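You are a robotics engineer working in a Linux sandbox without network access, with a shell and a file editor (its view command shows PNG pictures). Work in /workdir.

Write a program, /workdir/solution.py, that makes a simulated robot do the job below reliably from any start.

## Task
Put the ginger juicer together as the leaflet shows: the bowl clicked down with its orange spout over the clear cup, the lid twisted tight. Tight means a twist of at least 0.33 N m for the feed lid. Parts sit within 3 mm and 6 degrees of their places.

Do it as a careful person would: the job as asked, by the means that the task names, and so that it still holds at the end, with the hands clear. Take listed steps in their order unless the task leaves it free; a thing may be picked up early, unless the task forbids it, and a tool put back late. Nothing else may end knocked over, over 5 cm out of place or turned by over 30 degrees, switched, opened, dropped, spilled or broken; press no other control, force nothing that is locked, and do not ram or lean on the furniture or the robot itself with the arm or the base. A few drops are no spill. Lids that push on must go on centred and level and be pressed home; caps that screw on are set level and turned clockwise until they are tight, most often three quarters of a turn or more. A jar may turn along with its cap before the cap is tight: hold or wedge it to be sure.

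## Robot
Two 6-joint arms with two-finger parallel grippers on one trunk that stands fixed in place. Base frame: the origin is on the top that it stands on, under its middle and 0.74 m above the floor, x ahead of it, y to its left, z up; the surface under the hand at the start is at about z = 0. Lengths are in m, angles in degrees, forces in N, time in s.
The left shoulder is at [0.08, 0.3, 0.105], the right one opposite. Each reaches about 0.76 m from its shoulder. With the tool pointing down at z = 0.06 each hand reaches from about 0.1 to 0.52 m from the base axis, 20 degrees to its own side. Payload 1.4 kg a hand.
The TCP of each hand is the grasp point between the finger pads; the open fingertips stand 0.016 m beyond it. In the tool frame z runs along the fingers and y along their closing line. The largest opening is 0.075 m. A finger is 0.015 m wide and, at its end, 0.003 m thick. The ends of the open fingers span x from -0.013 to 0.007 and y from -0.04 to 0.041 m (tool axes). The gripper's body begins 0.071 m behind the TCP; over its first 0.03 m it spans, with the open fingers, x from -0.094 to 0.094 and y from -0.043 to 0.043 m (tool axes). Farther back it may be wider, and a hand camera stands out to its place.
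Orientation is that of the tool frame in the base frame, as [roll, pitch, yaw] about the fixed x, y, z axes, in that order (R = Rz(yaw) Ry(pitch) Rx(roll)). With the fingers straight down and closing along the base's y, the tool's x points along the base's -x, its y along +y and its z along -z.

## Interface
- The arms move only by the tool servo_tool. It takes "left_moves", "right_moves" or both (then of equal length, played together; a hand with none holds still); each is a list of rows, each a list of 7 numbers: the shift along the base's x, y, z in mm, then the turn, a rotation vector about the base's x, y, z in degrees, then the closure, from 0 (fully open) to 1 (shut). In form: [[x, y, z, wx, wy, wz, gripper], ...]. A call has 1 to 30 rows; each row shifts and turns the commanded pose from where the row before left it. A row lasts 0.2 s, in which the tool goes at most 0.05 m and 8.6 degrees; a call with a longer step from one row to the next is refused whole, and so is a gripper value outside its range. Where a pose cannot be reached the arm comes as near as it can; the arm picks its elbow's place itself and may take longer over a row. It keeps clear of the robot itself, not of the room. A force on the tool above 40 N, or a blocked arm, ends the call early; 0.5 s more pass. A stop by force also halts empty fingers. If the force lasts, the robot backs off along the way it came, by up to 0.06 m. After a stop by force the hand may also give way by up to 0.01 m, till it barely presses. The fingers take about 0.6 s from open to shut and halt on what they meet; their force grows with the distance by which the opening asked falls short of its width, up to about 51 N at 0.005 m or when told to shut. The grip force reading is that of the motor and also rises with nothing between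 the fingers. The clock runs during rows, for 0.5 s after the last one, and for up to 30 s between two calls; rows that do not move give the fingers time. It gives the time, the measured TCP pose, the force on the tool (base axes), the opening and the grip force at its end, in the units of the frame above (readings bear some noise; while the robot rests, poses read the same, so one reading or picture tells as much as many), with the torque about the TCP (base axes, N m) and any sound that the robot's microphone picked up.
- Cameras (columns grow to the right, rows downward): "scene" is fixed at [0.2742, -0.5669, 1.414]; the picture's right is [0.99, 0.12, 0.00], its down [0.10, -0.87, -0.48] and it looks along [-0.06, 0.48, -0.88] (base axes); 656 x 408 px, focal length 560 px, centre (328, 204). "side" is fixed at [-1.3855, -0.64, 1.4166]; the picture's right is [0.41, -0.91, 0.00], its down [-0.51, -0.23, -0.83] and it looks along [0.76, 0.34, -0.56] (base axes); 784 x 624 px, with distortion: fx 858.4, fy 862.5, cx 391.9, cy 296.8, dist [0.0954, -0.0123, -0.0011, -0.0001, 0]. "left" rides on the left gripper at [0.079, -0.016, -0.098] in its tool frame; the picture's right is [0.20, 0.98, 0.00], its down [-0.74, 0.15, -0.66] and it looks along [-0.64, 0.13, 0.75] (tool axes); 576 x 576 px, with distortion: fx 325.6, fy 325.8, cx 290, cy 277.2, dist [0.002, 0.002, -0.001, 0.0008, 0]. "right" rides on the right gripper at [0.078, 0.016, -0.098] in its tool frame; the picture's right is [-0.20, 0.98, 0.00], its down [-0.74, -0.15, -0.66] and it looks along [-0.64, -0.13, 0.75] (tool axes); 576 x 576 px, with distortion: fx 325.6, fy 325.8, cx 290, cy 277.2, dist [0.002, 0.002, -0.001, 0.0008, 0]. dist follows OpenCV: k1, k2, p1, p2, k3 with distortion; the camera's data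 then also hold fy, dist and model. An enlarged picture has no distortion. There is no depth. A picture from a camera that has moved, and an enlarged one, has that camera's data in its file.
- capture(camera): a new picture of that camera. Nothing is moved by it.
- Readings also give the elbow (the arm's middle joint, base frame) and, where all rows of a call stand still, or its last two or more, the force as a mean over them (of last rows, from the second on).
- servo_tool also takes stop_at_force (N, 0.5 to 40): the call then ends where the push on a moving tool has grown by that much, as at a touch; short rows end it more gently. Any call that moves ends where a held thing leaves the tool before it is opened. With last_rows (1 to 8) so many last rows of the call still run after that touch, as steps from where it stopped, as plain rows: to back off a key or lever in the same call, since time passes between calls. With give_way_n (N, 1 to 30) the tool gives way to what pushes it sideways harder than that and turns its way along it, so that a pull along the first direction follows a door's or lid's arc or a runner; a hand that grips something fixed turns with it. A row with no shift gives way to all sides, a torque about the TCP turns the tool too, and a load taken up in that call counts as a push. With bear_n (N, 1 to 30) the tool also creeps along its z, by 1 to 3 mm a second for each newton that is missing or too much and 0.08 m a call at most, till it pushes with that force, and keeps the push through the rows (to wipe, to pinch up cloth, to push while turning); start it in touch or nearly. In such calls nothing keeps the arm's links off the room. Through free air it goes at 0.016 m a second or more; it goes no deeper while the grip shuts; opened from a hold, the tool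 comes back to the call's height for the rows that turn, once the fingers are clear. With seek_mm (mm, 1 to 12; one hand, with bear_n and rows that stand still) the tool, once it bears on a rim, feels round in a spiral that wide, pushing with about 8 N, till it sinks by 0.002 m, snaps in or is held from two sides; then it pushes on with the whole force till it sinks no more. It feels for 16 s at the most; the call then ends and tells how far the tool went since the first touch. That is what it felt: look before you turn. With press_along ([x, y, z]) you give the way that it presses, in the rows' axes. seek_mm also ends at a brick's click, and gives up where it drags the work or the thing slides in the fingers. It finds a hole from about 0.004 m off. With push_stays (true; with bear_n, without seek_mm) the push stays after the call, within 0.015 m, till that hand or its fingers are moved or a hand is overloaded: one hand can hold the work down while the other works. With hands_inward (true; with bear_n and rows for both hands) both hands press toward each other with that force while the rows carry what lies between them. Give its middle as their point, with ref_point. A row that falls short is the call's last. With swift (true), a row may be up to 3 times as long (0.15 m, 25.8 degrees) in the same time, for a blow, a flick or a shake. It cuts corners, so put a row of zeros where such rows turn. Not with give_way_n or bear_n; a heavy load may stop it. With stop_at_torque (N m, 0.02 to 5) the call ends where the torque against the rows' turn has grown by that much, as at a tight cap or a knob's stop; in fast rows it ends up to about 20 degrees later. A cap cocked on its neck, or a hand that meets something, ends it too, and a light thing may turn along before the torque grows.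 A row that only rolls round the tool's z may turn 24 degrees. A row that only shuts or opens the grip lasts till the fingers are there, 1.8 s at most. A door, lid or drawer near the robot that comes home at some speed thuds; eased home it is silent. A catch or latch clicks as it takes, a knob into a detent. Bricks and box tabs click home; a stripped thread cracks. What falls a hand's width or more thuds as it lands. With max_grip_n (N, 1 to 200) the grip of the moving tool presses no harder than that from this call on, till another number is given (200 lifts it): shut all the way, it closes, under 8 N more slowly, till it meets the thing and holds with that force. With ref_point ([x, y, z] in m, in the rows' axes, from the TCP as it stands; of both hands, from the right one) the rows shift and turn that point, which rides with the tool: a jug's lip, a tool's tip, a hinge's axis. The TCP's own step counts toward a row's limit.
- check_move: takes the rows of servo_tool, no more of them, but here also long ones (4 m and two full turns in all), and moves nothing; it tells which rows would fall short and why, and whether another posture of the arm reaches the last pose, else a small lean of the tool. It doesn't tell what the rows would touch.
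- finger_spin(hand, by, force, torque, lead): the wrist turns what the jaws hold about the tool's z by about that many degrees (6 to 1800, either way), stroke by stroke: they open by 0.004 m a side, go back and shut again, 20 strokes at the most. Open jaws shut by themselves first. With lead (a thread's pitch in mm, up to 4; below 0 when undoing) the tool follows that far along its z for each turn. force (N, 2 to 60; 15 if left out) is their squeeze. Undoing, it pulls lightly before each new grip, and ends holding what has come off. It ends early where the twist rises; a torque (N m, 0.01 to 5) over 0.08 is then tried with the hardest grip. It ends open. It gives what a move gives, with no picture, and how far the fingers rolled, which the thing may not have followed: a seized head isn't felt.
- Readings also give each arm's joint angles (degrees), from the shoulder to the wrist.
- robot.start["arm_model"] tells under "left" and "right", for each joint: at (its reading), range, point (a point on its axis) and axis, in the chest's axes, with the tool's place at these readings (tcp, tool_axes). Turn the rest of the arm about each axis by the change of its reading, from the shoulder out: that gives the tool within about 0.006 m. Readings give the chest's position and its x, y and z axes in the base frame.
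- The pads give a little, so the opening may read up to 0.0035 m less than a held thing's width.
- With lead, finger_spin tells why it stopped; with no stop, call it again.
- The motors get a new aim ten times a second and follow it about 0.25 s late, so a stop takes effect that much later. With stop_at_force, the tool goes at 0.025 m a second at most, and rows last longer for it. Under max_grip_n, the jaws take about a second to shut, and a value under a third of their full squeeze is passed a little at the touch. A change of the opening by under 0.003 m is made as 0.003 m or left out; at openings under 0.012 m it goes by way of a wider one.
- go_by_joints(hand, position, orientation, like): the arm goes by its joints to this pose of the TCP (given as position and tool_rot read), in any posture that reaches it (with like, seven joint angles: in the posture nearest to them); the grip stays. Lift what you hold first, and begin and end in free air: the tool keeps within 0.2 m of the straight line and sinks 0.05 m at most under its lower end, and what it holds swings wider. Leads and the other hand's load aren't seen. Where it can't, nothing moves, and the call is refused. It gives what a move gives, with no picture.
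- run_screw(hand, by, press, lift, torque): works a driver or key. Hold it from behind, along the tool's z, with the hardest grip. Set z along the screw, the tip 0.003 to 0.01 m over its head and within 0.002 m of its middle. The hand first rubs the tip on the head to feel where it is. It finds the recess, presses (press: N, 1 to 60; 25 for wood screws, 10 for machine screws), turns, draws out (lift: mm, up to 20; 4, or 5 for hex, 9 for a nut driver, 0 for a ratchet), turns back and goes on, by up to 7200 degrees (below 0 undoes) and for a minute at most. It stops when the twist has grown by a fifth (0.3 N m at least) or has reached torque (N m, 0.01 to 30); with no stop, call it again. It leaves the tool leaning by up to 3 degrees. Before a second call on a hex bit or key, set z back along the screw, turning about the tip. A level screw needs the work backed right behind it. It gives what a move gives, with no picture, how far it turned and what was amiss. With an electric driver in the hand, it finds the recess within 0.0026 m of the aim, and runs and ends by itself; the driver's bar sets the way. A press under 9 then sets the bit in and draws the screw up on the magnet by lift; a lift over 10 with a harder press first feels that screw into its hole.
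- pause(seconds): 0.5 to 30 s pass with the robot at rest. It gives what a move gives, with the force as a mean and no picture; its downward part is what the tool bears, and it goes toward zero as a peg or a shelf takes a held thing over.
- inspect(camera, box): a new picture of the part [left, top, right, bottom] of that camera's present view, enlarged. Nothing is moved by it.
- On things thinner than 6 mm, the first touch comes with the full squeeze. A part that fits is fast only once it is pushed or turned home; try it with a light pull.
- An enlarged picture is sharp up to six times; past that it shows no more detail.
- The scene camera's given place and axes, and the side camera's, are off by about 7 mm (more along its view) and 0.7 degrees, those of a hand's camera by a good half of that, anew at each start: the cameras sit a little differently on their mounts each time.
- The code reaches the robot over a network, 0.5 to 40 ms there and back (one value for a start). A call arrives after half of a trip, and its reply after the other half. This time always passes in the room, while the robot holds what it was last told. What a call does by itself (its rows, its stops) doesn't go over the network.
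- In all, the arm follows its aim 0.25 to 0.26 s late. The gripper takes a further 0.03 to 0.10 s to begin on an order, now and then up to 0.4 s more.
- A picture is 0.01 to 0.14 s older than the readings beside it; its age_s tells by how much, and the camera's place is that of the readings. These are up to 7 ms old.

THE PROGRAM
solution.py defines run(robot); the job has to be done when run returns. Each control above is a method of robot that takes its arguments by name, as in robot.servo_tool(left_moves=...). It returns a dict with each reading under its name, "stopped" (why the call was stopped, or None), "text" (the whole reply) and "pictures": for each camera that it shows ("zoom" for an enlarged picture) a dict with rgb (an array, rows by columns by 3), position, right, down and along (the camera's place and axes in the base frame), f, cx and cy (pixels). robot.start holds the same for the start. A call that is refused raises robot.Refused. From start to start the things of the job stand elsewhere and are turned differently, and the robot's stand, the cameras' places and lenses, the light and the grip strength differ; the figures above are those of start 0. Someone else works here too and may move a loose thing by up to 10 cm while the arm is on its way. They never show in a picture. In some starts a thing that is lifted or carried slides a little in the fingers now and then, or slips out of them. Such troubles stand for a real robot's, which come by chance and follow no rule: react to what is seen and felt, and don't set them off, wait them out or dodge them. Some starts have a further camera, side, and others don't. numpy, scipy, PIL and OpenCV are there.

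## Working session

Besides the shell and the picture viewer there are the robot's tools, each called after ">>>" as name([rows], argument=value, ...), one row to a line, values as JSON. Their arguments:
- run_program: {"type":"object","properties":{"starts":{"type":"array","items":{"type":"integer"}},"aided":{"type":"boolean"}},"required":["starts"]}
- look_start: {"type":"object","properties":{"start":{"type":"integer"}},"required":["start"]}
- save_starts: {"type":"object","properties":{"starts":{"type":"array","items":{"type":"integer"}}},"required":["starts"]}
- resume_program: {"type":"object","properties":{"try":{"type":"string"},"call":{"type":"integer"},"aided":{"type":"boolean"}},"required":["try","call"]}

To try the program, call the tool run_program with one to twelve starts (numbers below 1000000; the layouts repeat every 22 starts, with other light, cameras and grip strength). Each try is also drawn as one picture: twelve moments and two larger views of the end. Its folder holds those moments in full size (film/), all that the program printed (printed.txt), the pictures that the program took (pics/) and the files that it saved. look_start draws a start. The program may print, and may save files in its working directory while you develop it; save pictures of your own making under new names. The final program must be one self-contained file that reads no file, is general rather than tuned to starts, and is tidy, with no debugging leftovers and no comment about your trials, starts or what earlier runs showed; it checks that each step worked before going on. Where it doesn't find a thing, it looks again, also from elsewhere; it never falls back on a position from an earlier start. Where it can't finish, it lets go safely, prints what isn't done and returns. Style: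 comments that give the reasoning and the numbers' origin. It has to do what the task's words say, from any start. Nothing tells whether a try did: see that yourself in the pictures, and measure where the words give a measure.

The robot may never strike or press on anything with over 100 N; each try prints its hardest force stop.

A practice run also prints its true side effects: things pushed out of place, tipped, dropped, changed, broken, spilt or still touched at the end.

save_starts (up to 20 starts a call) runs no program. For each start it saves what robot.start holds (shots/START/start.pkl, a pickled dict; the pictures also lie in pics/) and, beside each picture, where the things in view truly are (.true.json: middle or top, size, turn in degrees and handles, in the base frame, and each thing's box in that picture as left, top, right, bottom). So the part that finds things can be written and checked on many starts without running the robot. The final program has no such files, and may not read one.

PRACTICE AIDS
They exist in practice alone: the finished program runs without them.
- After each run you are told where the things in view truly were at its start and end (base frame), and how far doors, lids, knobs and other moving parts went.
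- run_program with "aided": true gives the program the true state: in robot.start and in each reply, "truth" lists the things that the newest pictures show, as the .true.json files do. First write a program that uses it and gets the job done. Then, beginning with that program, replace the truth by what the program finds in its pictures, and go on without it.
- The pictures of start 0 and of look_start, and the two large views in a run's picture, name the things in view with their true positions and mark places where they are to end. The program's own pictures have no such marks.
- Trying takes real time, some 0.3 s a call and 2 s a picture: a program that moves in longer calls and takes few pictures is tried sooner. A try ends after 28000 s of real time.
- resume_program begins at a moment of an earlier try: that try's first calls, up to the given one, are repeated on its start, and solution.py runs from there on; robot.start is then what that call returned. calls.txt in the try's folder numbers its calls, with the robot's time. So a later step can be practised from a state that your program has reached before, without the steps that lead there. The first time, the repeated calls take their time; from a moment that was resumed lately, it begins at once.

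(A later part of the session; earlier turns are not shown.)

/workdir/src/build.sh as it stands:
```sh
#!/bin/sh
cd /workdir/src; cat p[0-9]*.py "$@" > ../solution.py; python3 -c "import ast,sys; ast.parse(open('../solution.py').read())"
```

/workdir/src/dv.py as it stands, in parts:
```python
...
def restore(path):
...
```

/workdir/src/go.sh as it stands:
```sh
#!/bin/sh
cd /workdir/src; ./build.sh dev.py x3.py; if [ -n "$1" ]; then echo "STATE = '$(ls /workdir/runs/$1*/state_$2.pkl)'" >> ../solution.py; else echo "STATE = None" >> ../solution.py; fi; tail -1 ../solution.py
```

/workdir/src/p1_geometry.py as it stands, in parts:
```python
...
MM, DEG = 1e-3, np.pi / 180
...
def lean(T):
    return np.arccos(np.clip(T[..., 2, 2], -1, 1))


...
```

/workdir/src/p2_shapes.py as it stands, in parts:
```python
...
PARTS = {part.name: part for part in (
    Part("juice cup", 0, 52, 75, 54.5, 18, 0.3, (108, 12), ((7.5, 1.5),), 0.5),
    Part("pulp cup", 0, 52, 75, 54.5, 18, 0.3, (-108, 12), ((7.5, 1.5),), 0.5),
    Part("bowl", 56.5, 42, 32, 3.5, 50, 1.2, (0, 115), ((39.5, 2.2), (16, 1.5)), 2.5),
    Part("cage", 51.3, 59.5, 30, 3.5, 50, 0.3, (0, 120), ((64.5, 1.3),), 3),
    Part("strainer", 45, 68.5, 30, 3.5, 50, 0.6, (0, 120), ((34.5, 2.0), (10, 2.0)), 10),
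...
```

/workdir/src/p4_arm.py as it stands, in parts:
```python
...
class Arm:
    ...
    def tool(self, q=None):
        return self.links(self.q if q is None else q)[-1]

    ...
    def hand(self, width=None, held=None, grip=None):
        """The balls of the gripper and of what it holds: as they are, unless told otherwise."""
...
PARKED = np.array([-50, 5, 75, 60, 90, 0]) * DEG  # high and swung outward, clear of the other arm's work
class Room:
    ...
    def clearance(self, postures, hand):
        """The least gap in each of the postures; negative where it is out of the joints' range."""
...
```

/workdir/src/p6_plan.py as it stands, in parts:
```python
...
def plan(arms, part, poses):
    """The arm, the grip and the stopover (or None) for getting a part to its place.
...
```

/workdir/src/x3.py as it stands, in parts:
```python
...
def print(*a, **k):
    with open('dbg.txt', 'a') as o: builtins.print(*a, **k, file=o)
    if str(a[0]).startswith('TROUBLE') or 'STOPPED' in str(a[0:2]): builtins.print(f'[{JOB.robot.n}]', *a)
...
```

```bash
cd /workdir/src; cat p9_job.py dev.py x3.py dv.py t17.py t12.py show.py
```

```text
# ---------------------------------------------------------------------------------------------
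# The job
# ---------------------------------------------------------------------------------------------

def offset(pose, target):
    """How far a pose is off the target: across its axis, in height, and in lean."""
    way = (pose - target)[:3, 3]
    return length(way[:2]), way[2], lean(pose)


class Job(Handling):
    def pass_gate(self, arm, part, target, focus, gate, play):
        """Lines the held part up at this height over its place, then lowers it into what lies beneath."""
        depth = max(gate - 9.5 * MM, part.drop * MM)
        # The joints' friction is learnt over the first stages, so the last one ends within a millimetre.
        stages = np.array([32, 14, 6.5, 0]) * MM + gate
        stages = np.r_[stages[:-1][stages[:-1] < offset(arm.load(), target)[1] - 2 * MM], gate]
        for attempt in range(8):
            for height in stages:
                arm.carry_to(raised(target, height))
                self.watch(arm, focus)
            stages = np.array([12, 6, 0]) * MM + gate
            across, _, tilt = offset(arm.load(), target)
            if across < play * (1 + 0.15 * attempt) and tilt < 2 * DEG:
                if depth < gate:
                    arm.carry_to(raised(target, depth), learn=False)
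                print('GATE', part.name, attempt, round((offset(arm.load(), target)[1] - depth) / MM, 1))
                if offset(arm.load(), target)[1] < depth + 3.5 * MM:
                    return
        raise Trouble(f"the {part.name} does not go in")

    def meet_hexagon(self, arm, target):
        """Sets the auger on the shaft's hexagon; returns the target turned to match.

        The auger rests 21 mm over its place until it is within 12 degrees of the hexagon's turn.
        """
        for angle in np.array([0, 7, 14, 21, 28, -7, -14, -21, -28]) * DEG:
            arm.carry_to(raised(turned(target, angle), 21 * MM), push=4, learn=False)
            if offset(arm.load(), target)[1] < 17.5 * MM:
                break
        else:
            raise Trouble("the auger does not find the shaft's hexagon")
        print('HEX', angle / DEG, offset(arm.load(), target)[1] / MM)
        # To get to the middle of that play: lightly held, so that the fingers slip, on to its end, then back by half.
        way = -1 if angle > 0 else 1
        arm.carry_to(raised(turned(target, angle), 6 * MM), learn=False)
        arm.shut(12)
        arm.carry_to(raised(turned(target, angle + way * 28 * DEG), 4 * MM), learn=False)
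        print('HEX end', arm.moment, arm.width / MM); JOB.robot.capture(camera=self.other(arm).name); print(true_rel('auger')) #DEV
        return turned(target, angle + way * 15 * DEG)

    def sits(self, arm, part, target, focus):
        """Whether the part that has just been let go lies in its place."""
        pose, support = self.measure(self.pictures(arm, focus), part.name, [target, self.poses[part.name]])
        across, height, tilt = offset(pose, target)
        self.poses[part.name] = pose
        print('SITS', part.name, across / MM, height / MM, tilt / DEG, support)
        # A part that rests on a rim or a thread leans by 3 degrees or more, or lies 4 mm or more too high.
        return support > LEAST_SUPPORT and across < 4.5 * MM and abs(height) < 3.5 * MM and tilt < 2.2 * DEG

    def set_in(self, arm, part):
        """Takes the held part to its place and lets it go there."""
        target = self.bring(arm, part, place_of(part.name, self.poses["base"]), part.name != "bowl")
        top = headroom(part, target, self.poses)
        focus = raised(target, (part.gates[0][0] + 25) * MM)[:3, 3]
        self.post_observer(arm, part, target, raised(target, np.array([0, 0.5]) * top) @ inverse(arm.grip))
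        for _ in range(3):
            self.watch(arm, focus)
            for gate, play in part.gates:
                self.pass_gate(arm, part, target, focus, gate * MM, play * MM)
            if part.name == "auger":
                target = self.meet_hexagon(arm, target)
            if part.drop < part.gates[-1][0]:
                arm.carry_to(raised(target, part.drop * MM), learn=False)
            self.poses[part.name] = arm.load()
            self.release(arm)
            if self.sits(arm, part, target, focus):
                self.poses[part.name] = target
                return self.mounted.append(part.name)
            self.grasp(arm, part, self.poses[part.name])
            arm.carry_to(raised(target, min(top, (part.gates[0][0] + 25) * MM)), learn=False)
        raise Trouble(f"the {part.name} does not come to sit in its place")

    def mount(self, part):
        """Takes a part to its place, or one stage nearer; whether it is there."""
        if part.name not in self.mounted:
            arm, grip, stopover = plan(self.arms, part, self.poses)
            print('PLAN', part.name, arm.name, round(180 - lean(grip) / DEG), None if stopover is None else stopover[:2, 3])
            if self.take(arm, part, grip):
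                if stopover is None:
                    self.set_in(arm, part)
                else:
                    self.put_down(arm, part, stopover, part.name != "bowl")
        return part.name in self.mounted

    def click_bowl(self):
        """Pushes the bowl down until its catch is heard. That takes about 20 N, or 30 N as commanded."""
        def clicked():
            return any("snap" in arm.heard for arm in self.arms)

        if not clicked():
            arm, grip = best_grip(self.arms, BOWL_FLOOR, rate_both(self.arms, BOWL_FLOOR, self.poses["bowl"], self.poses))
            tool = self.reach(arm, BOWL_FLOOR, grip, short=5 * MM) @ inverse(grip)
            for push in (15, 24, 32, 40, 48):
                arm.glide(arm.line(tool), push=push, learn=False)
                print('PUSH', push, arm.force, arm.heard)
                if clicked():
                    break
            arm.glide(arm.line(raised(tool, 10 * MM)), learn=False)
        return clicked()

    def tighten_lid(self):
        """Turns the lid clockwise, stroke by stroke, up to its stop; whether that was felt.

        The lid runs free for 60 degrees. Over the next 30 its twist grows to about 0.35 N m, and
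        there it stops hard. The joints' friction shows in the reading, so the free run is the zero.
        """
        lid = PARTS["lid"]
        # A stroke of 80 degrees is 4 columns to either side of its middle.
        arm, grip = best_grip(self.arms, lid, within(rate_both(self.arms, lid, self.poses["lid"], self.poses), 4))
        grip = turned(grip, -40 * DEG)
        start = self.reach(arm, lid, grip)
        free, total, stiff = [], 0.0, 0.0
        for _ in range(4):
            self.grasp(arm, lid, start)
            held, angle, twisting = arm.load(), 0.0, 0.0
            while angle < 78 * DEG:
                # At the stop, each degree adds 0.3 N m.
                step = (8 if total < 40 * DEG else 4 if stiff == 0 and total < 76 * DEG else 1.5) * DEG
                angle, total = angle + step, total + step
                # The hand follows the lid down its thread.
                arm.carry_to(raised(turned(held, -angle), (arm.load() - held)[2, 3]), push=3, learn=False)
                moment = arm.moment[2] + np.cross((arm.tool() - held)[:3, 3], arm.force)[2]
                if total < 42 * DEG:
                    free.append(moment)
                # With the lid tight from the outset there is no free run; friction is under 0.25 N m.
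                twisting = moment - min(np.median(free), 0.25)
                stiff = stiff + step if twisting > 0.3 else 0.0
                print(f'TWIST {total / DEG:.0f} read {wrap(heading(held) - heading(arm.load())) / DEG:.0f} z {(arm.load() - held)[2, 3] / MM:.1f} M {moment:.2f} {twisting:.2f}', arm.force)
                # Weak fingers slip at the stop before they reach 0.65 N m.
                if twisting > 0.65 or (stiff > 30 * DEG and twisting > 0.4):
                    self.release(arm)
                    self.poses["lid"] = raised(place_of("lid", self.poses["base"]), -3.5 * MM)
                    return True
            self.release(arm)
            arm.glide(arm.posture(turned(start, -np.linspace(angle, 0, 20)[1:]) @ inverse(grip)))
        return False

    def clear_hands(self):
        """Gets both hands empty and out of the way, whatever has gone before."""
        for arm in self.arms:
            if arm.held and not arm.holds() and arm.held not in self.mounted:
                self.lost[arm.held] = arm.load()
                self.poses.pop(arm.held)
            if arm.held in self.mounted or arm.held in self.lost:
                self.release(arm)
        for arm in sorted(self.arms, key=lambda arm: arm.held is not None):
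            self.withdraw(arm)
            if arm.held:
                part = PARTS[arm.held]
                places = free_places(part.name, self.poses)
                self.put_down(arm, part, max(places, key=lambda place: self.rate_place(arm, part, place).max()))
            self.park(arm)

    def find_lost(self):
        for name in PARTS:
            if name not in self.poses:
                self.seek(name, [], around(self.lost[name][:3, 3], 0.14) if name in self.lost else TABLE)
                self.lost.pop(name, None)
                for arm in self.arms:
                    self.park(arm)

    def work(self):
        """Goes through the steps; returns the names of those that are not done."""
        steps = []
        for part in PARTS.values():
            steps.append((f"set the {part.name} in its place", partial(self.mount, part)))
            if part.name == "bowl":
                steps.append(("click the bowl down", self.click_bowl))
            if part.name == "lid":
                steps.append(("twist the lid tight", self.tighten_lid))
        self.survey()
        while steps:
            for _ in range(8):
                try:
                    self.clear_hands()
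                    self.find_lost()
                    if steps[0][1]():
                        break
                except Trouble as trouble:
                    print(f"TROUBLE Trying to {steps[0][0]}: {trouble}.")
            else:
                break
            steps.pop(0)
        self.clear_hands()
        return [name for name, _ in steps]


def run(robot):
    Job(robot).work()


# ======================================= DEV ==========================================
import pickle, time, os, sys
np.set_printoptions(precision=2, suppress=True, linewidth=200)
NAMES={'pulp cup':'pulp cup','juice cup':'juice cup','wiper cage':'cage','cone strainer':'strainer','juicer auger':'auger','juicer pusher':'pusher','juicer bowl':'bowl','feed lid':'lid','juicer base':'base'}
class Spy:
    def __init__(s, robot, n=0): s.robot, s.start, s.n, s.truth, s.last = robot, robot.start, n, {}, None
    def __getattr__(s, k):
        f = getattr(s.robot, k)
        if not callable(f) or k == 'Refused': return f
        def call(**kw):
            r = f(**kw); s.n += 1; s.last = r if 'left_position' in r else s.last
            with open('log.txt', 'a') as o:
                o.write(f"--- {s.n} {k} " + ' '.join(f"{a}={len(b) if a.endswith('moves') else b}" for a, b in kw.items()) + ' by ' + '<'.join(sys._getframe(i).f_code.co_name for i in range(1, 5)) + '\n')
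                if k not in ('capture', 'inspect'):
                    o.write('\n'.join(l for l in r['text'].splitlines() if not l.startswith(('chest', 'left_elbow', 'right_elbow', 'truth'))) + '\n')
            for t in r.get('truth') or (): s.truth[NAMES.get(t['name'], t['name'])] = (s.n, t)
            if r.get('stopped'): print(f'  [{s.n}] STOPPED', r['stopped'])
            for line in r['text'].splitlines():
                if any(w in line.lower() for w in ('sound', 'click', 'thud', 'crack', 'heard')): print(f'  [{s.n}] {line}')
            return r
        return call
def dots(im, uv, c=(255, 0, 255), r=6):
    for p in uv: cv2.circle(im, (int(p[0] * 8), int(p[1] * 8)), r, c, -1, cv2.LINE_AA, 3)
def overlay(v, poses, names, step=0.005):
    im = np.ascontiguousarray(v.image[..., ::-1].clip(0, 255).astype(np.uint8))
    for n, c in zip(names, [(255, 0, 255), (255, 255, 0), (0, 255, 0), (0, 255, 255), (0, 0, 255), (255, 0, 0)] * 3):
        P, *_ = outline(n, poses, v.camera, step); uv = v.project(carry(inverse(v.camera) @ poses[n], P)); dots(im, uv[v.shows(uv)], c)
    return im
JOB = None; KEEP = False
def rel(T):
    """pose relative to base in world-like axes, mm / deg"""
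    b = JOB.poses['base']; R = spin(2, heading(b) + np.pi / 2); p = R.T @ (T - b)[:3, 3]; z = R.T @ T[:3, 2]
    return f"({p[0]/MM:.1f},{p[1]/MM:.1f},{p[2]/MM:.1f}) lean({z[0]/DEG:.1f},{z[1]/DEG:.1f}) yaw {wrap(heading(T)-heading(b))/DEG:.1f}"
def true_rel(name):
    tr = JOB.robot.truth
    if name not in tr or 'base' not in tr: return ''
    n, t = tr[name]; b = tr['base'][1]
    return f"| true[{n}] ({(t['centre'][0]-b['centre'][0])/MM:.0f},{(t['centre'][1]-b['centre'][1])/MM:.0f},{t['foot_top_z'][0]/MM:.0f}..{t['foot_top_z'][1]/MM:.0f}) tilt {t['tilt']} yaw {wrap((t['yaw']-b['yaw'])*DEG)/DEG:.0f}"
_fit = fit
def fit(views, poses, loose, anchors=(), **k):
    r = _fit(views, poses, loose, anchors, **k)
    callers = [sys._getframe(i).f_code.co_name for i in (1, 2, 3)]; caller = next(c for c in callers if c not in ('<listcomp>', 'measure'))
    if caller not in ('refined', 'find', 'seek') and JOB:
        n = JOB.robot.n
        for name in loose:
            if name not in BULK or (len(loose) > 1 and r.seen[name] < 0.3): continue
            d = untwist(inverse(poses[name]) @ r.poses[name])
            print(f"  [{n}] {caller} {name} {rel(r.poses[name])} sup {r.support[name]:.2f}/{r.seen[name]:.1f} moved {length(d[:3])/MM:.1f}mm {length(d[3:])/DEG:.1f}d",
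                  ' '.join(f"{a}:{r.support[a]:.2f}/{r.seen[a]:.1f}" for a in anchors), true_rel(name))
        cv2.imwrite(f'fit_{n:04d}.jpg', np.hstack([overlay(v, r.poses, [*loose, *anchors]) for v in views[-3:]]))
        if KEEP:
            pickle.dump(dict(views=[pack(v) for v in views],
                             poses=poses, loose=loose, anchors=anchors, k=k, arms=[(a.errors, a.mount) for a in JOB.arms], result=r.poses, truth=dict(JOB.robot.truth)), open(f'fit_{n:04d}.pkl', 'wb'))
    return r
_find = find
def pack(v): return dict(arm=v.arm.name, q=v.q, image=v.image.astype(np.float16), focal=v.focal, centre=v.centre, distortion=v.distortion, free=np.packbits(v.free))
def find(views, name, known, area):
    p = _find(views, name, known, area)
    if p is None:
        pickle.dump(dict(views=[pack(v) for v in views], poses=known, name=name, area=area, arms=[(a.errors, a.mount) for a in JOB.arms], truth=dict(JOB.robot.truth)), open(f'find_{JOB.robot.n:04d}.pkl', 'wb'))
    print(f'  [{JOB.robot.n}] find {name} in {len(views)} views:', 'NONE' if p is None else rel(p), true_rel(name))
    return p
_play = Arm.play
def play(self, commands, *a, **k):
    with open('log.txt', 'a') as o: o.write(f"=== play {self.name} from {self.command / DEG} via {len(commands)}: " + ' '.join(str(np.round(c / DEG, 1)) for c in list(commands)[-4:]) + '\n')
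    return _play(self, commands, *a, **k)
Arm.play = play
_glide = Arm.glide
def glide(self, postures, *a, **k):
    reply = _glide(self, postures, *a, **k)
    d = (self.tool() - self.tool(postures[-1]))[:3, 3] / MM
    with open('log.txt', 'a') as o: o.write(f"=== MISS {self.name} {self.held} {(self.q - postures[-1]) / DEG} mm {d} lead {self.lead.ravel() / DEG}\n")
    return reply
Arm.glide = glide
def checkpoint(label, **extra):
    j = JOB; n = j.robot.n
    arms = [{k: v for k, v in vars(a).items() if k not in ('robot', 'window')} for a in j.arms]
    pickle.dump(dict(n=n, arms=arms, job={k: v for k, v in vars(j).items() if k not in ('robot', 'arms')}, truth=j.robot.truth, extra=extra), open(f'state_{n}.pkl', 'wb'))
    print(f'== checkpoint {label}: call {n}')
def begin(robot, state=None):
    global JOB
    spy = Spy(robot); extra = {}
    if state:
        spy.start = dict(robot.start)
        if len(spy.start.get('pictures') or {}) < 2 or 'left' not in spy.start['pictures'] or 'right' not in spy.start['pictures']:
            spy.start['pictures'] = pickle.load(open('/workdir/shots/0/start.pkl', 'rb'))['pictures']
        if 'left_position' not in spy.start: spy.start.update({k: v for k, v in robot.pause(seconds=0.5).items() if k != 'pictures'}); spy.n += 1
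    JOB = Job(spy)
    if state:
        D = pickle.load(open(state, 'rb')); spy.n += D['n']; spy.truth = D['truth']; vars(JOB).update(D['job']); extra = D['extra']
        for a, d in zip(JOB.arms, D['arms']): vars(a).update(d)
    return JOB, extra
def force(arm):
    r = JOB.robot.last
    return f"F {np.array(r[arm.name+'_wrist_force'])} M {np.array(r[arm.name+'_moment'])} w {arm.width/MM:.1f} g {r[arm.name+'_finger_force']}"
import builtins, traceback
def print(*a, **k):
    with open('dbg.txt', 'a') as o: builtins.print(*a, **k, file=o)
    if str(a[0]).startswith('TROUBLE') or 'STOPPED' in str(a[0:2]): builtins.print(f'[{JOB.robot.n}]', *a)
def wrapcp(name):
    f = getattr(Job, name)
    def g(self, *a):
        if name == 'mount' and a[0].name in self.mounted: return True
        if name in getattr(self, 'did', ()): return True
        r = f(self, *a)
        if name != 'mount' and (r or name == 'survey'): self.did = getattr(self, 'did', ()) + (name,)
        checkpoint(name + ' ' + ' '.join(x.name for x in a) + f' cpu {time.process_time():.0f}'); return r
    setattr(Job, name, g)
for _n in ('survey', 'mount', 'click_bowl', 'tighten_lid'): wrapcp(_n)
def run(robot):
    job, extra = begin(robot, STATE)
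    try: builtins.print('NOT DONE:', job.work())
    except Exception as e:
        print(traceback.format_exc()); builtins.print('CRASH', repr(e))
import sys,pickle,time,glob,json; sys.path.insert(0,'/workdir')
from solution import *
np.set_printoptions(precision=3, suppress=True, linewidth=220)
class Fake:
    def __init__(s,start): s.start=start
def dots(im,uv,c=(255,0,255),r=6):
    for p in uv: cv2.circle(im,(int(p[0]*8),int(p[1]*8)),r,c,-1,cv2.LINE_AA,3)
def draw(v,poses,names=None,step=0.004,mask=True):
    im=np.ascontiguousarray(v.image[...,::-1].clip(0,255).astype(np.uint8))
    if mask: im[cv2.morphologyEx(v.free,cv2.MORPH_GRADIENT,np.ones((2,2),np.uint8))>0]=(255,128,0)
    for n in names or poses:
        P,*_=outline(n,poses,v.camera,step); uv=v.project(carry(inverse(v.camera)@poses[n],P)); dots(im,uv[v.shows(uv)])
    return im
def sheet(ims,cols,path='/tmp/a.png',size=None):
    if size: ims=[cv2.resize(i,(size,size*i.shape[0]//i.shape[1]),interpolation=cv2.INTER_AREA) for i in ims]
    ims=list(ims)
    while len(ims)%cols: ims.append(np.zeros_like(ims[0]))
    cv2.imwrite(path,np.vstack([np.hstack(ims[i:i+cols]) for i in range(0,len(ims),cols)]))
NAMES={'pulp cup':'pulp cup','juice cup':'juice cup','wiper cage':'cage','cone strainer':'strainer','juicer auger':'auger','juicer pusher':'pusher','juicer bowl':'bowl','feed lid':'lid','juicer base':'base','juicer leaflet':'leaflet'}
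def truth(start):
    TR={t['name']:t for f in glob.glob(f'/workdir/shots/{start%22}/pics/*.true.json') for t in json.load(open(f))['things']}
    o={NAMES[n]:frame(spin(2,TR[n]['yaw']*DEG),[*TR[n]['centre'][:2],0]) for n in NAMES if n in TR}
    o['leaflet']=turned(o['leaflet'],np.pi/2)@frame(p=(-.090,0,0)); return o
class Sim:
    """kinematic stand-in for the robot"""
    def __init__(s,start):
        s.start=start; s.T={h:frame(Rotation.from_euler('xyz',start[h+'_tool_rot'],degrees=True).as_matrix(),start[h+'_position']) for h in ('left','right')}
        s.w={h:.075 for h in s.T}; s.calls=0; s.rows=0; s.pics=0
    def servo_tool(s,left_moves=None,right_moves=None,**k):
        s.calls+=1
        for h,m in (('left',left_moves),('right',right_moves)):
            for r in m or ():
                r=np.array(r); assert length(r[:3])<50 and length(r[3:6])<8.6,r; s.rows+=1
                s.T[h]=frame(Rotation.from_rotvec(r[3:6]*DEG).as_matrix()@s.T[h][:3,:3],s.T[h][:3,3]+r[:3]*MM); s.w[h]=.075*(1-r[6])
        o={'stopped':None,'text':''}
        for h in s.T: o.update({h+'_position':s.T[h][:3,3],h+'_tool_rot':Rotation.from_matrix(s.T[h][:3,:3]).as_euler('xyz',degrees=True),h+'_width':s.w[h]})
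        return o
    def capture(s,camera): s.pics+=1; return s.start
def load_survey(path):
    D=pickle.load(open(path,'rb')); cell=Cell(Fake(D['start'])); views=[]
    for a,e,m in zip(cell.arms,D['errors'],D['mounts']):
        a.errors,a.mount=e,m; a.window=View(D['start']['pictures'][a.name],a); a.window.blank_out(FULL_WIDTH,np.zeros((0,4)))
    for cam,pic,st in D['log']:
        for a,(q,w) in zip(cell.arms,st): a.q,a.width=q,w
        cell.robot.capture=lambda camera:{'pictures':{cam:pic}}
        views.append(cell.picture(cell.arms[cam=='right']))
    cell.poses={'base':D['poses']['base']}; cell.views=views
    st=int(path.split('start')[1].split('/')[0]); TR=truth(st); b=D['poses']['base']
    if abs(wrap(heading(b)-heading(TR['base'])))>1.5: b=turned(b,np.pi)
    A=b@inverse(TR['base'])
    return cell,{n:A@T for n,T in TR.items()}

def unpack(path):
    D=pickle.load(open(path,'rb')); st=pickle.load(open('/workdir/shots/0/start.pkl','rb')); cell=Cell(Fake(st)); views=[]
    for a,(e,m) in zip(cell.arms,D['arms']): a.errors,a.mount=e,m
    for d in D['views']:
        v=View.__new__(View); v.__dict__.update(d); v.arm=cell.arms[d['arm']=='right']; v.image=d['image'].astype(np.float32)
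        v.free=np.unpackbits(d['free'])[:v.image[...,0].size].reshape(v.image.shape[:2]); v.fields={}; views.append(v)
    D['views']=views; D['cell']=cell
    return D
def true_poses(D):
    """truth in the calibrated frame"""
    T={n:frame(spin(2,t['yaw']*DEG),[*t['centre'][:2],t['foot_top_z'][0]]) for n,(k,t) in D['truth'].items() if n in BULK}
    A=D['poses']['base']@inverse(T['base']); return {n:A@x for n,x in T.items()}
def restore(path):
    D=pickle.load(open(path,'rb')); job=Job(Fake(pickle.load(open('/workdir/shots/0/start.pkl','rb')))); vars(job).update(D['job'])
    for a,d in zip(job.arms,D['arms']): vars(a).update(d)
    def travel(arm,goal):
        job.room(arm).route(goal,job.rng); arm.q=goal.copy()
    job.travel=travel
    for a in job.arms: a.open_to=lambda w:None
    return job
from dv import *
job=restore('../runs/035_start44/state_431.pkl')
for a in job.arms: a.q=PARKED.copy(); a.width=.075
part=PARTS['lid']; arm,grip,_=plan(job.arms,part,job.poses); arm.held,arm.grip,arm.width='lid',grip,.0475
arm.q=arm.over(job.poses['lid']@inverse(grip),.118)
target=job.bring(arm,part,place_of('lid',job.poses['base']),True); print(arm.q/DEG, arm.camera()[:3,3])
def gtb(obs,postures,merit,room):
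    order=np.argsort(length(postures - obs.q) / (360 * DEG) - merit); c=room.clearance(postures[order],obs.hand())
    print(len(postures),(c>.025).sum(),np.flatnonzero(c>.025)[:20],c.max(), merit[order][[0,-1]])
    for k in order[c>.025][:60:15]:
        try: job.room(obs).route(postures[k],job.rng); print('ok',postures[k]/DEG)
        except NoWay: print('noway',postures[k]/DEG)
job.go_to_best=gtb
top=headroom(part,target,job.poses)
job.post_observer(arm,part,target,raised(target,np.array([0,.5])*top)@inverse(arm.grip))
obs=job.other(arm); mouth=raised(target,.007)[:3,3]
P=job.viewpoints(obs,mouth,(.22,.28,.35),(15,25,35,50,65)); c=job.room(obs).clearance(P,obs.hand()); print(len(P),(c>.025).sum())
from dv import *
st=pickle.load(open('../shots/0/start.pkl','rb')); cell=Cell(Fake(st))
for a in cell.arms: a.q=PARKED.copy()
for s in map(int,sys.argv[1:]) if sys.argv[1:] else range(20):
    P=truth(s); o=[]; t=time.time()
    for n,part in PARTS.items():
        for k in range(3):
            try: a,g,stop=plan(cell.arms,part,P)
            except NoWay as e: o.append('!!!'+n); break
            m=rate_grips(a,cell.other(a),part,P[n],g[None],P)[0]
            o.append(f"{n[:4]} {a.name[0]}{180-lean(g)/DEG:.0f} {m:+.2f}"+('' if stop is None else f'->{stop[:2,3]}'))
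            if stop is None: break
            P[n]=stop
        P[n]=place_of(n,P['base'])
        if n=='bowl': m=rate_both(cell.arms,BOWL_FLOOR,P[n],P); a,g=best_grip(cell.arms,BOWL_FLOOR,m); o.append(f'PRESS {m.max():.2f} {180-lean(g)/DEG:.0f}')
        if n=='lid':
            m=rate_both(cell.arms,part,P[n],P); o.append('TWIST '+str([round(within(m,k).max(),2) for k in (4,5,6)]))
    print(f'{s:2d}',' '.join(o),round(time.time()-t,1),flush=True)
import cv2,sys,numpy as np
d=sys.argv[1]; ims=[]
for n in sys.argv[2:]:
    im=cv2.imread(f'/workdir/runs/{d}/fit_{int(n):04d}.jpg'); ims+=[im[:,i:i+576] for i in range(0,im.shape[1],576)]
cols=min(3,len(ims)) if len(ims)!=4 else 2
while len(ims)%cols: ims.append(ims[0]*0)
o=np.vstack([np.hstack(ims[i:i+cols]) for i in range(0,len(ims),cols)])
if o.shape[1]>1500: o=cv2.resize(o,None,fx=1500/o.shape[1],fy=1500/o.shape[1],interpolation=cv2.INTER_AREA)
cv2.imwrite('/tmp/a.png',o)
```

```bash
cd /workdir/runs/035_start44; ls | head -30; ls film; grep -n "^--- 50[0-9]\|^--- 51[0-3]" log.txt; awk '/^--- 507 /,/^--- 513 /' log.txt | cut -c1-220
```

```text
calls.txt
dbg.txt
film
film.png
fit_0078.jpg
fit_0084.jpg
fit_0089.jpg
fit_0097.jpg
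fit_0101.jpg
fit_0105.jpg
fit_0109.jpg
fit_0113.jpg
fit_0120.jpg
fit_0129.jpg
fit_0135.jpg
fit_0140.jpg
fit_0149.jpg
fit_0153.jpg
fit_0157.jpg
fit_0161.jpg
fit_0165.jpg
fit_0172.jpg
fit_0182.jpg
fit_0188.jpg
fit_0193.jpg
fit_0200.jpg
fit_0204.jpg
fit_0208.jpg
fit_0213.jpg
fit_0217.jpg
00_0s.png
01_39s.png
02_76s.png
03_120s.png
04_207s.png
05_293s.png
06_459s.png
07_637s.png
08_834s.png
09_981s.png
10_1152s.png
11_1298s.png
7184:--- 500 servo_tool right_moves=8 max_grip_n=50 by call<play<play<travel
7202:--- 501 servo_tool right_moves=6 max_grip_n=50 by call<play<play<glide
7223:--- 502 servo_tool right_moves=15 max_grip_n=50 by call<play<play<glide
7243:--- 503 pause seconds=0.5 by call<settle<pictures<reach
7261:--- 504 capture camera=right by call<picture<pictures<reach
7263:--- 505 servo_tool right_moves=10 max_grip_n=50 by call<play<play<glide
7284:--- 506 servo_tool right_moves=9 max_grip_n=50 by call<play<play<shut
7304:--- 507 servo_tool right_moves=20 max_grip_n=50 by call<play<play<glide
7324:--- 508 pause seconds=0.5 by call<settle<pictures<watch
7342:--- 509 capture camera=right by call<picture<pictures<watch
7344:--- 510 servo_tool right_moves=29 max_grip_n=50 by call<play<play<travel
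7362:--- 511 servo_tool right_moves=7 max_grip_n=50 by call<play<play<glide
7383:--- 512 servo_tool right_moves=10 max_grip_n=50 by call<play<play<glide
7404:--- 513 servo_tool right_moves=18 max_grip_n=50 by call<play<play<travel
--- 507 servo_tool right_moves=20 max_grip_n=50 by call<play<play<glide
time: 947.7
left_position: [0.3163, 0.6024, 0.2596]
left_tool_rot: [-179.9, 39.6, -130.1]
left_wrist_force: [-0.3, -0.3, -0.2]
left_mean force: [-0.52, -0.54, -0.6]
left_moment: [0.06, -0.02, 0.07]
left_width: 0.0751
left_finger_force: 0.0
left_joint angles: [-49.7, 6.0, 0.0, 73.1, 61.3, 90.0, 0.1]
right_position: [0.4357, -0.1887, 0.2014]
right_tool_rot: [175.3, 55.2, 175.4]
right_wrist_force: [-3.2, -1.5, -6.3]
right_mean force: [-3.46, -1.19, -5.76]
right_moment: [0.04, -0.11, -0.01]
right_width: 0.047
right_finger_force: 50.7
right_joint angles: [22.0, -10.2, 0.0, 111.4, 25.3, 107.0, 15.5]
right joints allow a turn about the tool's z of: [100.0, -130.0]
=== MISS right lid [-0.13  0.68 -0.22  0.26 -0.24 -0.02] mm [ 1.1   0.11 -3.56] lead [-0.32 -0.96 -1.07 -0.83 -0.61 -0.52  0.37  0.08  0.97  1.06  0.66  0.52]
--- 508 pause seconds=0.5 by call<settle<pictures<watch
time: 948.7
left_position: [0.3163, 0.6024, 0.2596]
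left_tool_rot: [-179.9, 39.6, -130.1]
left_wrist_force: [0.1, -0.3, -1.3]
left_mean force: [-0.7, -0.48, -0.76]
left_moment: [0.05, -0.03, 0.02]
left_width: 0.0751
left_finger_force: 0.1
left_joint angles: [-49.7, 6.0, 0.0, 73.1, 61.3, 90.0, 0.1]
right_position: [0.4358, -0.1886, 0.2016]
right_tool_rot: [175.2, 55.2, 175.3]
right_wrist_force: [-3.8, -1.3, -5.8]
right_mean force: [-3.29, -1.37, -6.05]
right_moment: [0.02, -0.13, -0.01]
right_width: 0.047
right_finger_force: 51.1
right_joint angles: [22.0, -10.2, 0.0, 111.4, 25.3, 107.0, 15.5]
--- 509 capture camera=right by call<picture<pictures<watch
=== play right from [ 21.8  -10.83 110.16  25.23 106.82  15.  ] via 2: [ 24.3  27.7  34.9  65.7 113.   20.7] [56.  24.6 45.2 54.2 89.5  3.5]
--- 510 servo_tool right_moves=29 max_grip_n=50 by call<play<play<travel
time: 955.2
left_position: [0.3163, 0.6024, 0.2595]
left_tool_rot: [-179.9, 39.6, -130.1]
left_wrist_force: [0.1, -0.1, -0.7]
left_moment: [0.01, -0.06, 0.04]
left_width: 0.0751
left_finger_force: 0.0
left_joint angles: [-49.7, 6.0, 0.0, 73.1, 61.3, 90.0, 0.1]
right_position: [0.373, 0.1112, 0.2986]
right_tool_rot: [-179.5, 53.2, -129.7]
right_wrist_force: [10.4, 6.2, 7.2]
right_moment: [-0.23, -0.11, 0.02]
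right_width: 0.047
right_finger_force: 51.1
right_joint angles: [53.6, 26.9, 0.0, 43.9, 56.1, 93.1, 2.0]
right joints allow a turn about the tool's z of: [110.0, -120.0]
=== play right from [56.04 24.63 45.19 54.24 89.46  3.45] via 2: [53.9 25.6 44.6 54.3 92.5  2.5] [58.4 23.1 46.5 51.7 87.4  2.9]
--- 511 servo_tool right_moves=7 max_grip_n=50 by call<play<play<glide
time: 957.1
left_position: [0.3163, 0.6024, 0.2595]
left_tool_rot: [-179.9, 39.6, -130.1]
left_wrist_force: [-0.1, -1.1, -0.6]
left_mean force: [-0.24, -0.49, -0.45]
left_moment: [0.02, -0.03, 0.01]
left_width: 0.0751
left_finger_force: 0.0
left_joint angles: [-49.7, 6.1, 0.0, 73.1, 61.3, 90.0, 0.1]
right_position: [0.3675, 0.1158, 0.3025]
right_tool_rot: [-174.2, 54.4, -123.5]
right_wrist_force: [11.0, 2.9, 5.5]
right_mean force: [12.15, 3.65, 5.53]
right_moment: [-0.36, -0.32, 0.04]
right_width: 0.047
right_finger_force: 50.7
right_joint angles: [55.1, 25.7, 0.0, 45.9, 54.0, 94.7, -0.8]
right joints allow a turn about the tool's z of: [110.0, -120.0]
=== MISS right lid [-2.96  1.16  0.11  0.46  6.67 -3.2 ] mm [ 40.98 -25.42 -10.68] lead [-0.32 -0.96 -1.07 -0.83 -0.61 -0.52  0.37  0.08  0.97  1.06  0.66  0.52]
=== play right from [58.4  23.11 46.53 51.67 87.36  2.88] via 5: [55.1 26.2 42.1 55.7 94.8 -0.9] [55.1 27.3 39.3 57.4 94.8 -0.9] [55.1 28.5 36.3 59.2 94.7 -0.9] [55.  29.9 32.7 61.4 94.7 -0.9]
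--- 512 servo_tool right_moves=10 max_grip_n=50 by call<play<play<glide
time: 959.7
left_position: [0.3163, 0.6023, 0.2595]
left_tool_rot: [-179.9, 39.6, -130.1]
left_wrist_force: [0.5, -1.1, -0.4]
left_mean force: [-0.26, -0.38, -0.67]
left_moment: [0.08, 0.01, 0.02]
left_width: 0.0751
left_finger_force: 0.0
left_joint angles: [-49.7, 6.1, 0.0, 73.1, 61.3, 90.0, 0.1]
right_position: [0.3695, 0.1112, 0.3249]
right_tool_rot: [-173.5, 55.3, -123.3]
right_wrist_force: [-6.2, -8.3, -11.0]
right_mean force: [-5.72, -8.31, -10.68]
right_moment: [0.05, -0.15, -0.03]
right_width: 0.047
right_finger_force: 50.9
right_joint angles: [54.7, 29.0, 0.0, 35.0, 60.6, 94.8, -1.2]
right joints allow a turn about the tool's z of: [120.0, -120.0]
=== MISS right lid [-0.34 -1.12  0.84 -0.65  0.24 -0.29] mm [ 1.58 -4.32  6.38] lead [-0.32 -0.96 -1.07 -0.83 -0.61 -0.52  0.37  0.08  0.97  1.06  0.66  0.52]
=== play right from [55.05 29.93 32.72 61.35 94.74 -0.93] via 1: [ 22.7  -9.9 109.7  26.7 106.6  15.2]
--- 513 servo_tool right_moves=18 max_grip_n=50 by call<play<play<travel
```

```bash
cd /workdir/runs/035_start44; grep -n "TROUBLE\|PLAN\|checkpoint" dbg.txt; sed -n '/\[49[0-9]\]/,/\[52[0-9]\]/p' dbg.txt | cut -c1-200
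```

```text
10:== checkpoint survey  cpu 95: call 71
11:PLAN juice cup right 45 None
28:== checkpoint mount juice cup cpu 100: call 120
29:PLAN pulp cup left 35 None
45:== checkpoint mount pulp cup cpu 104: call 172
46:PLAN bowl left 25 None
65:== checkpoint mount bowl cpu 110: call 236
70:== checkpoint click_bowl  cpu 110: call 251
71:PLAN cage left 40 None
86:== checkpoint mount cage cpu 115: call 304
87:PLAN strainer left 40 None
106:== checkpoint mount strainer cpu 121: call 362
107:PLAN auger left 50 None
129:== checkpoint mount auger cpu 127: call 431
130:PLAN lid right 55 None
134:TROUBLE Trying to set the lid in its place: no place for the left camera to look from.
136:PLAN lid right 55 None
140:TROUBLE Trying to set the lid in its place: no place for the left camera to look from.
142:PLAN lid right 55 None
146:TROUBLE Trying to set the lid in its place: the right arm did not get where it was sent.
148:PLAN lid right 55 None
152:TROUBLE Trying to set the lid in its place: no place for the left camera to look from.
154:PLAN lid right 55 None
158:TROUBLE Trying to set the lid in its place: no place for the left camera to look from.
160:PLAN lid right 55 None
164:TROUBLE Trying to set the lid in its place: no place for the left camera to look from.
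166:PLAN lid right 55 None
170:TROUBLE Trying to set the lid in its place: no place for the left camera to look from.
172:PLAN lid right 55 None
176:TROUBLE Trying to set the lid in its place: no place for the left camera to look from.
  [498] look_again lid (111.6,-337.1,1.1) lean(-0.2,0.1) yaw 90.7 sup 0.88/1.0 moved 2.6mm 0.2d  | true[498] (110,-336,0..100) tilt 0 yaw 91
  [504] reach lid (113.7,-336.6,2.7) lean(-0.7,-0.1) yaw 90.7 sup 0.67/0.6 moved 3.5mm 0.7d  | true[504] (110,-336,0..100) tilt 0 yaw 91
  [509] watch lid (113.7,-336.7,116.9) lean(-0.1,0.1) yaw 90.9 sup 0.64/0.7 moved 0.8mm 0.2d  | true[509] (111,-334,113..215) tilt 1 yaw 92
TROUBLE Trying to set the lid in its place: the right arm did not get where it was sent.
  [516] watch lid (111.4,-338.9,115.9) lean(0.1,-0.1) yaw 90.7 sup 0.62/0.7 moved 0.1mm 0.1d  | true[516] (109,-336,111..214) tilt 1 yaw 91
PLAN lid right 55 None
  [527] look_again lid (112.2,-337.5,1.0) lean(-0.2,0.0) yaw 90.8 sup 0.88/1.0 moved 2.4mm 0.2d  | true[527] (111,-336,0..100) tilt 0 yaw 91
```

```bash
cd /workdir/src; ./go.sh >/dev/null; cat > t18.py <<'E'
from dv import *
job=restore('../runs/035_start44/state_431.pkl')
for a in job.arms: a.q=PARKED.copy(); a.width=.075
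part=PARTS['lid']; arm,grip,_=plan(job.arms,part,job.poses); arm.held,arm.grip,arm.width='lid',grip,.0475
print(job.poses['base'][:3,3]); 
room=job.room(arm)
W=np.array([[21.8,-10.83,110.16,25.23,106.82,15],[24.3,27.7,34.9,65.7,113.,20.7],[56.,24.6,45.2,54.2,89.5,3.5]])*DEG
for q in np.linspace(W[1],W[2],12):
    T=arm.tool(q)@grip
    print((q/DEG).round(0), (T-job.poses['base'])[:3,3]/MM, lean(T)/DEG, room.clearance(q[None],arm.hand())/MM)
for q in np.array([[53.6, 26.9, 43.9, 56.1, 93.1, 2.0],[55.1, 25.7,45.9, 54.0, 94.7, -0.8]])*DEG:
    T=arm.tool(q)@grip
    print((q/DEG).round(0), (T-job.poses['base'])[:3,3]/MM, lean(T)/DEG, room.clearance(q[None],arm.hand())/MM)
print(arm.errors[:6]/DEG)
E
python3 t18.py
```

```text
(no output)
```

```bash
cd /workdir/src; python3 t18.py; echo rc $?; ls t18.py; cat t18.py | head -3
```

```text
rc 0
t18.py
from dv import *
job=restore('../runs/035_start44/state_431.pkl')
for a in job.arms: a.q=PARKED.copy(); a.width=.075
```

```bash
cd /workdir/src; rm -f dbg.txt; sed -i 's/^from solution import \*$/from solution import *\nfrom builtins import print/' dv.py; ./build.sh; python3 t18.py
```

```text
[0.334 0.143 0.   ]
[ 24.  28.  35.  66. 113.  21.] [ 199.591 -294.246  243.689] 0.06635843708574819 [60.152]
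[ 27.  27.  36.  65. 111.  19.] [ 191.514 -264.569  241.577] 0.24601048195145858 [62.087]
[ 30.  27.  37.  64. 109.  18.] [ 181.613 -235.399  239.551] 0.49865771719449187 [70.277]
[ 33.  27.  38.  63. 107.  16.] [ 169.921 -206.846  237.61 ] 0.6925674195228821 [80.611]
[ 36.  27.  39.  62. 104.  14.] [ 156.479 -179.014  235.753] 0.8275633747985711 [91.635]
[ 39.  26.  40.  60. 102.  13.] [ 141.334 -152.007  233.979] 0.9035613257054217 [101.324]
[ 42.  26.  41.  59. 100.  11.] [ 124.535 -125.925  232.289] 0.9205279571762964 [74.323]
[44. 26. 41. 58. 98. 10.] [ 106.139 -100.865  230.681] 0.8784772541561783 [48.976]
[47. 25. 42. 57. 96.  8.] [ 86.207 -76.921 229.158] 0.7774710315830704 [30.782]
[50. 25. 43. 56. 94.  7.] [ 64.807 -54.184 227.718] 0.6176217646206077 [28.558]
[53. 25. 44. 55. 92.  5.] [ 42.008 -32.74  226.364] 0.39910526877494484 [20.856]
[56. 25. 45. 54. 90.  4.] [ 17.887 -12.673 225.097] 0.12235982245820114 [23.058]
[54. 27. 44. 56. 93.  2.] [ 48.262 -36.754 209.027] 4.4242259577799254 [0.766]
[55. 26. 46. 54. 95. -1.] [ 48.127 -33.126 212.966] 6.729646856532687 [2.036]
[-0.432  0.519 -0.127  0.901 -0.172 -2.29 ]
```

```bash
cd /workdir/runs/; for s in 48 61; do echo == $s; cut -c1-200 035_start$s/dbg.txt | tail -32; grep "^--- \|=== play" 035_start$s/log.txt | tail -8 | cut -c1-200; done
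```

```text
== 48
  [72] find leaflet in 20 views: (198.8,0.5,1.5) lean(0.0,-0.0) yaw 90.0 
  [72] find lid in 20 views: (52.0,-261.9,0.0) lean(-0.0,0.0) yaw 88.5 | true[72] (53,-261,0..100) tilt 0 yaw -153
  [72] find cage in 20 views: (-131.5,308.2,0.0) lean(-0.0,-0.0) yaw 88.5 | true[72] (-130,307,0..70) tilt 0 yaw -173
  [72] find strainer in 20 views: (-160.8,-278.5,-0.0) lean(0.0,0.0) yaw 88.5 | true[72] (-159,-277,0..80) tilt 0 yaw -166
  [72] find pulp cup in 20 views: (-246.4,-61.1,-0.2) lean(0.0,-0.0) yaw 88.5 | true[72] (-245,-61,0..80) tilt 0 yaw -164
  [72] find bowl in 20 views: (99.5,242.3,0.0) lean(0.0,-0.0) yaw 6.9 | true[72] (99,242,0..66) tilt 0 yaw 9
  [72] find pusher in 20 views: (-147.2,85.9,-0.1) lean(-0.0,-0.0) yaw 88.5 | true[72] (-147,85,0..83) tilt 0 yaw 100
  [72] find auger in 20 views: (134.4,-46.6,-0.1) lean(-0.0,0.0) yaw 88.5 | true[72] (133,-47,0..82) tilt 0 yaw 173
  [72] find juice cup in 20 views: NONE | true[72] (-148,185,0..80) tilt 0 yaw 170
  [85] find juice cup in 23 views: NONE | true[85] (-148,185,0..80) tilt 0 yaw 170
Traceback (most recent call last):
  File "solution.py", line 1858, in run
    try: builtins.print('NOT DONE:', job.work())
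                                     ~~~~~~~~^^
  File "solution.py", line 1726, in work
    self.survey()
    ~~~~~~~~~~~^^
  File "solution.py", line 1851, in g
    r = f(self, *a)
  File "solution.py", line 1354, in survey
    self.seek(name, views, LEAFLET_AREA if name == "leaflet" else TABLE)
    ~~~~~~~~~^^^^^^^^^^^^^^^^^^^^^^^^^^^^^^^^^^^^^^^^^^^^^^^^^^^^^^^^^^^
  File "solution.py", line 1371, in seek
    self.look_over(arm, views, area=area)
    ~~~~~~~~~~~~~~^^^^^^^^^^^^^^^^^^^^^^^
  File "solution.py", line 1296, in look_over
    self.go_to_best(arm, postures, gain / max(gain.max(initial=0), 1) + novelty / (50 * DEG))
    ~~~~~~~~~~~~~~~^^^^^^^^^^^^^^^^^^^^^^^^^^^^^^^^^^^^^^^^^^^^^^^^^^^^^^^^^^^^^^^^^^^^^^^^^^
  File "solution.py", line 1282, in go_to_best
    raise NoWay(f"no place for the {arm.name} camera to look from")
<run_path>.NoWay: no place for the left camera to look from

=== play left from [  71.     40.3    36.24   64.66   54.27 -100.97] via 2: [  71.2   40.5   35.    65.6   54.5 -100.2] [  71.7   41.3   34.8   63.6   55.  -103.5]
--- 87 servo_tool left_moves=6 max_grip_n=200 by call<play<play<glide
--- 88 capture camera=left by call<picture<look_over<seek
=== play left from [  71.69   41.27   34.83   63.58   54.97 -103.49] via 1: [  65.8   24.3   78.1   20.9   70.9 -108.4]
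--- 89 servo_tool left_moves=5 max_grip_n=200 by call<play<play<travel
=== play left from [  65.85   24.28   78.08   20.93   70.91 -108.44] via 2: [  65.8   25.5   77.9   23.9   70.3 -108. ] [  65.3   22.8   80.9   18.1   72.3 -109.2]
--- 90 servo_tool left_moves=7 max_grip_n=200 by call<play<play<glide
--- 91 capture camera=left by call<picture<look_over<seek
== 61
Traceback (most recent call last):
  File "solution.py", line 1858, in run
    try: builtins.print('NOT DONE:', job.work())
                                     ~~~~~~~~^^
  File "solution.py", line 1726, in work
    self.survey()
    ~~~~~~~~~~~^^
  File "solution.py", line 1851, in g
    r = f(self, *a)
  File "solution.py", line 1346, in survey
    self.look_over(arm, views)
    ~~~~~~~~~~~~~~^^^^^^^^^^^^
  File "solution.py", line 1296, in look_over
    self.go_to_best(arm, postures, gain / max(gain.max(initial=0), 1) + novelty / (50 * DEG))
    ~~~~~~~~~~~~~~~^^^^^^^^^^^^^^^^^^^^^^^^^^^^^^^^^^^^^^^^^^^^^^^^^^^^^^^^^^^^^^^^^^^^^^^^^^
  File "solution.py", line 1282, in go_to_best
    raise NoWay(f"no place for the {arm.name} camera to look from")
<run_path>.NoWay: no place for the right camera to look from

=== play right from [ 28.01   2.48  84.85  68.85  51.64 -22.83] via 2: [ 28.3   2.8  84.6  69.2  52.8 -23.4] [ 26.4   1.6  86.   67.7  49.4 -20.3]
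--- 59 servo_tool right_moves=6 max_grip_n=200 by call<play<play<glide
--- 60 capture camera=right by call<picture<look_over<survey
=== play right from [ 26.38   1.64  85.98  67.74  49.43 -20.31] via 1: [ 20.1 -17.4  96.   70.9  49.4  94. ]
--- 61 servo_tool right_moves=20 max_grip_n=200 by call<play<play<travel
=== play right from [ 20.05 -17.42  96.03  70.89  49.4   94.  ] via 2: [ 20.4 -17.5  96.   70.9  49.2  92.6] [ 19.6 -18.5  97.   71.8  48.8  96.5]
--- 62 servo_tool right_moves=6 max_grip_n=200 by call<play<play<glide
--- 63 capture camera=right by call<picture<look_over<survey
```

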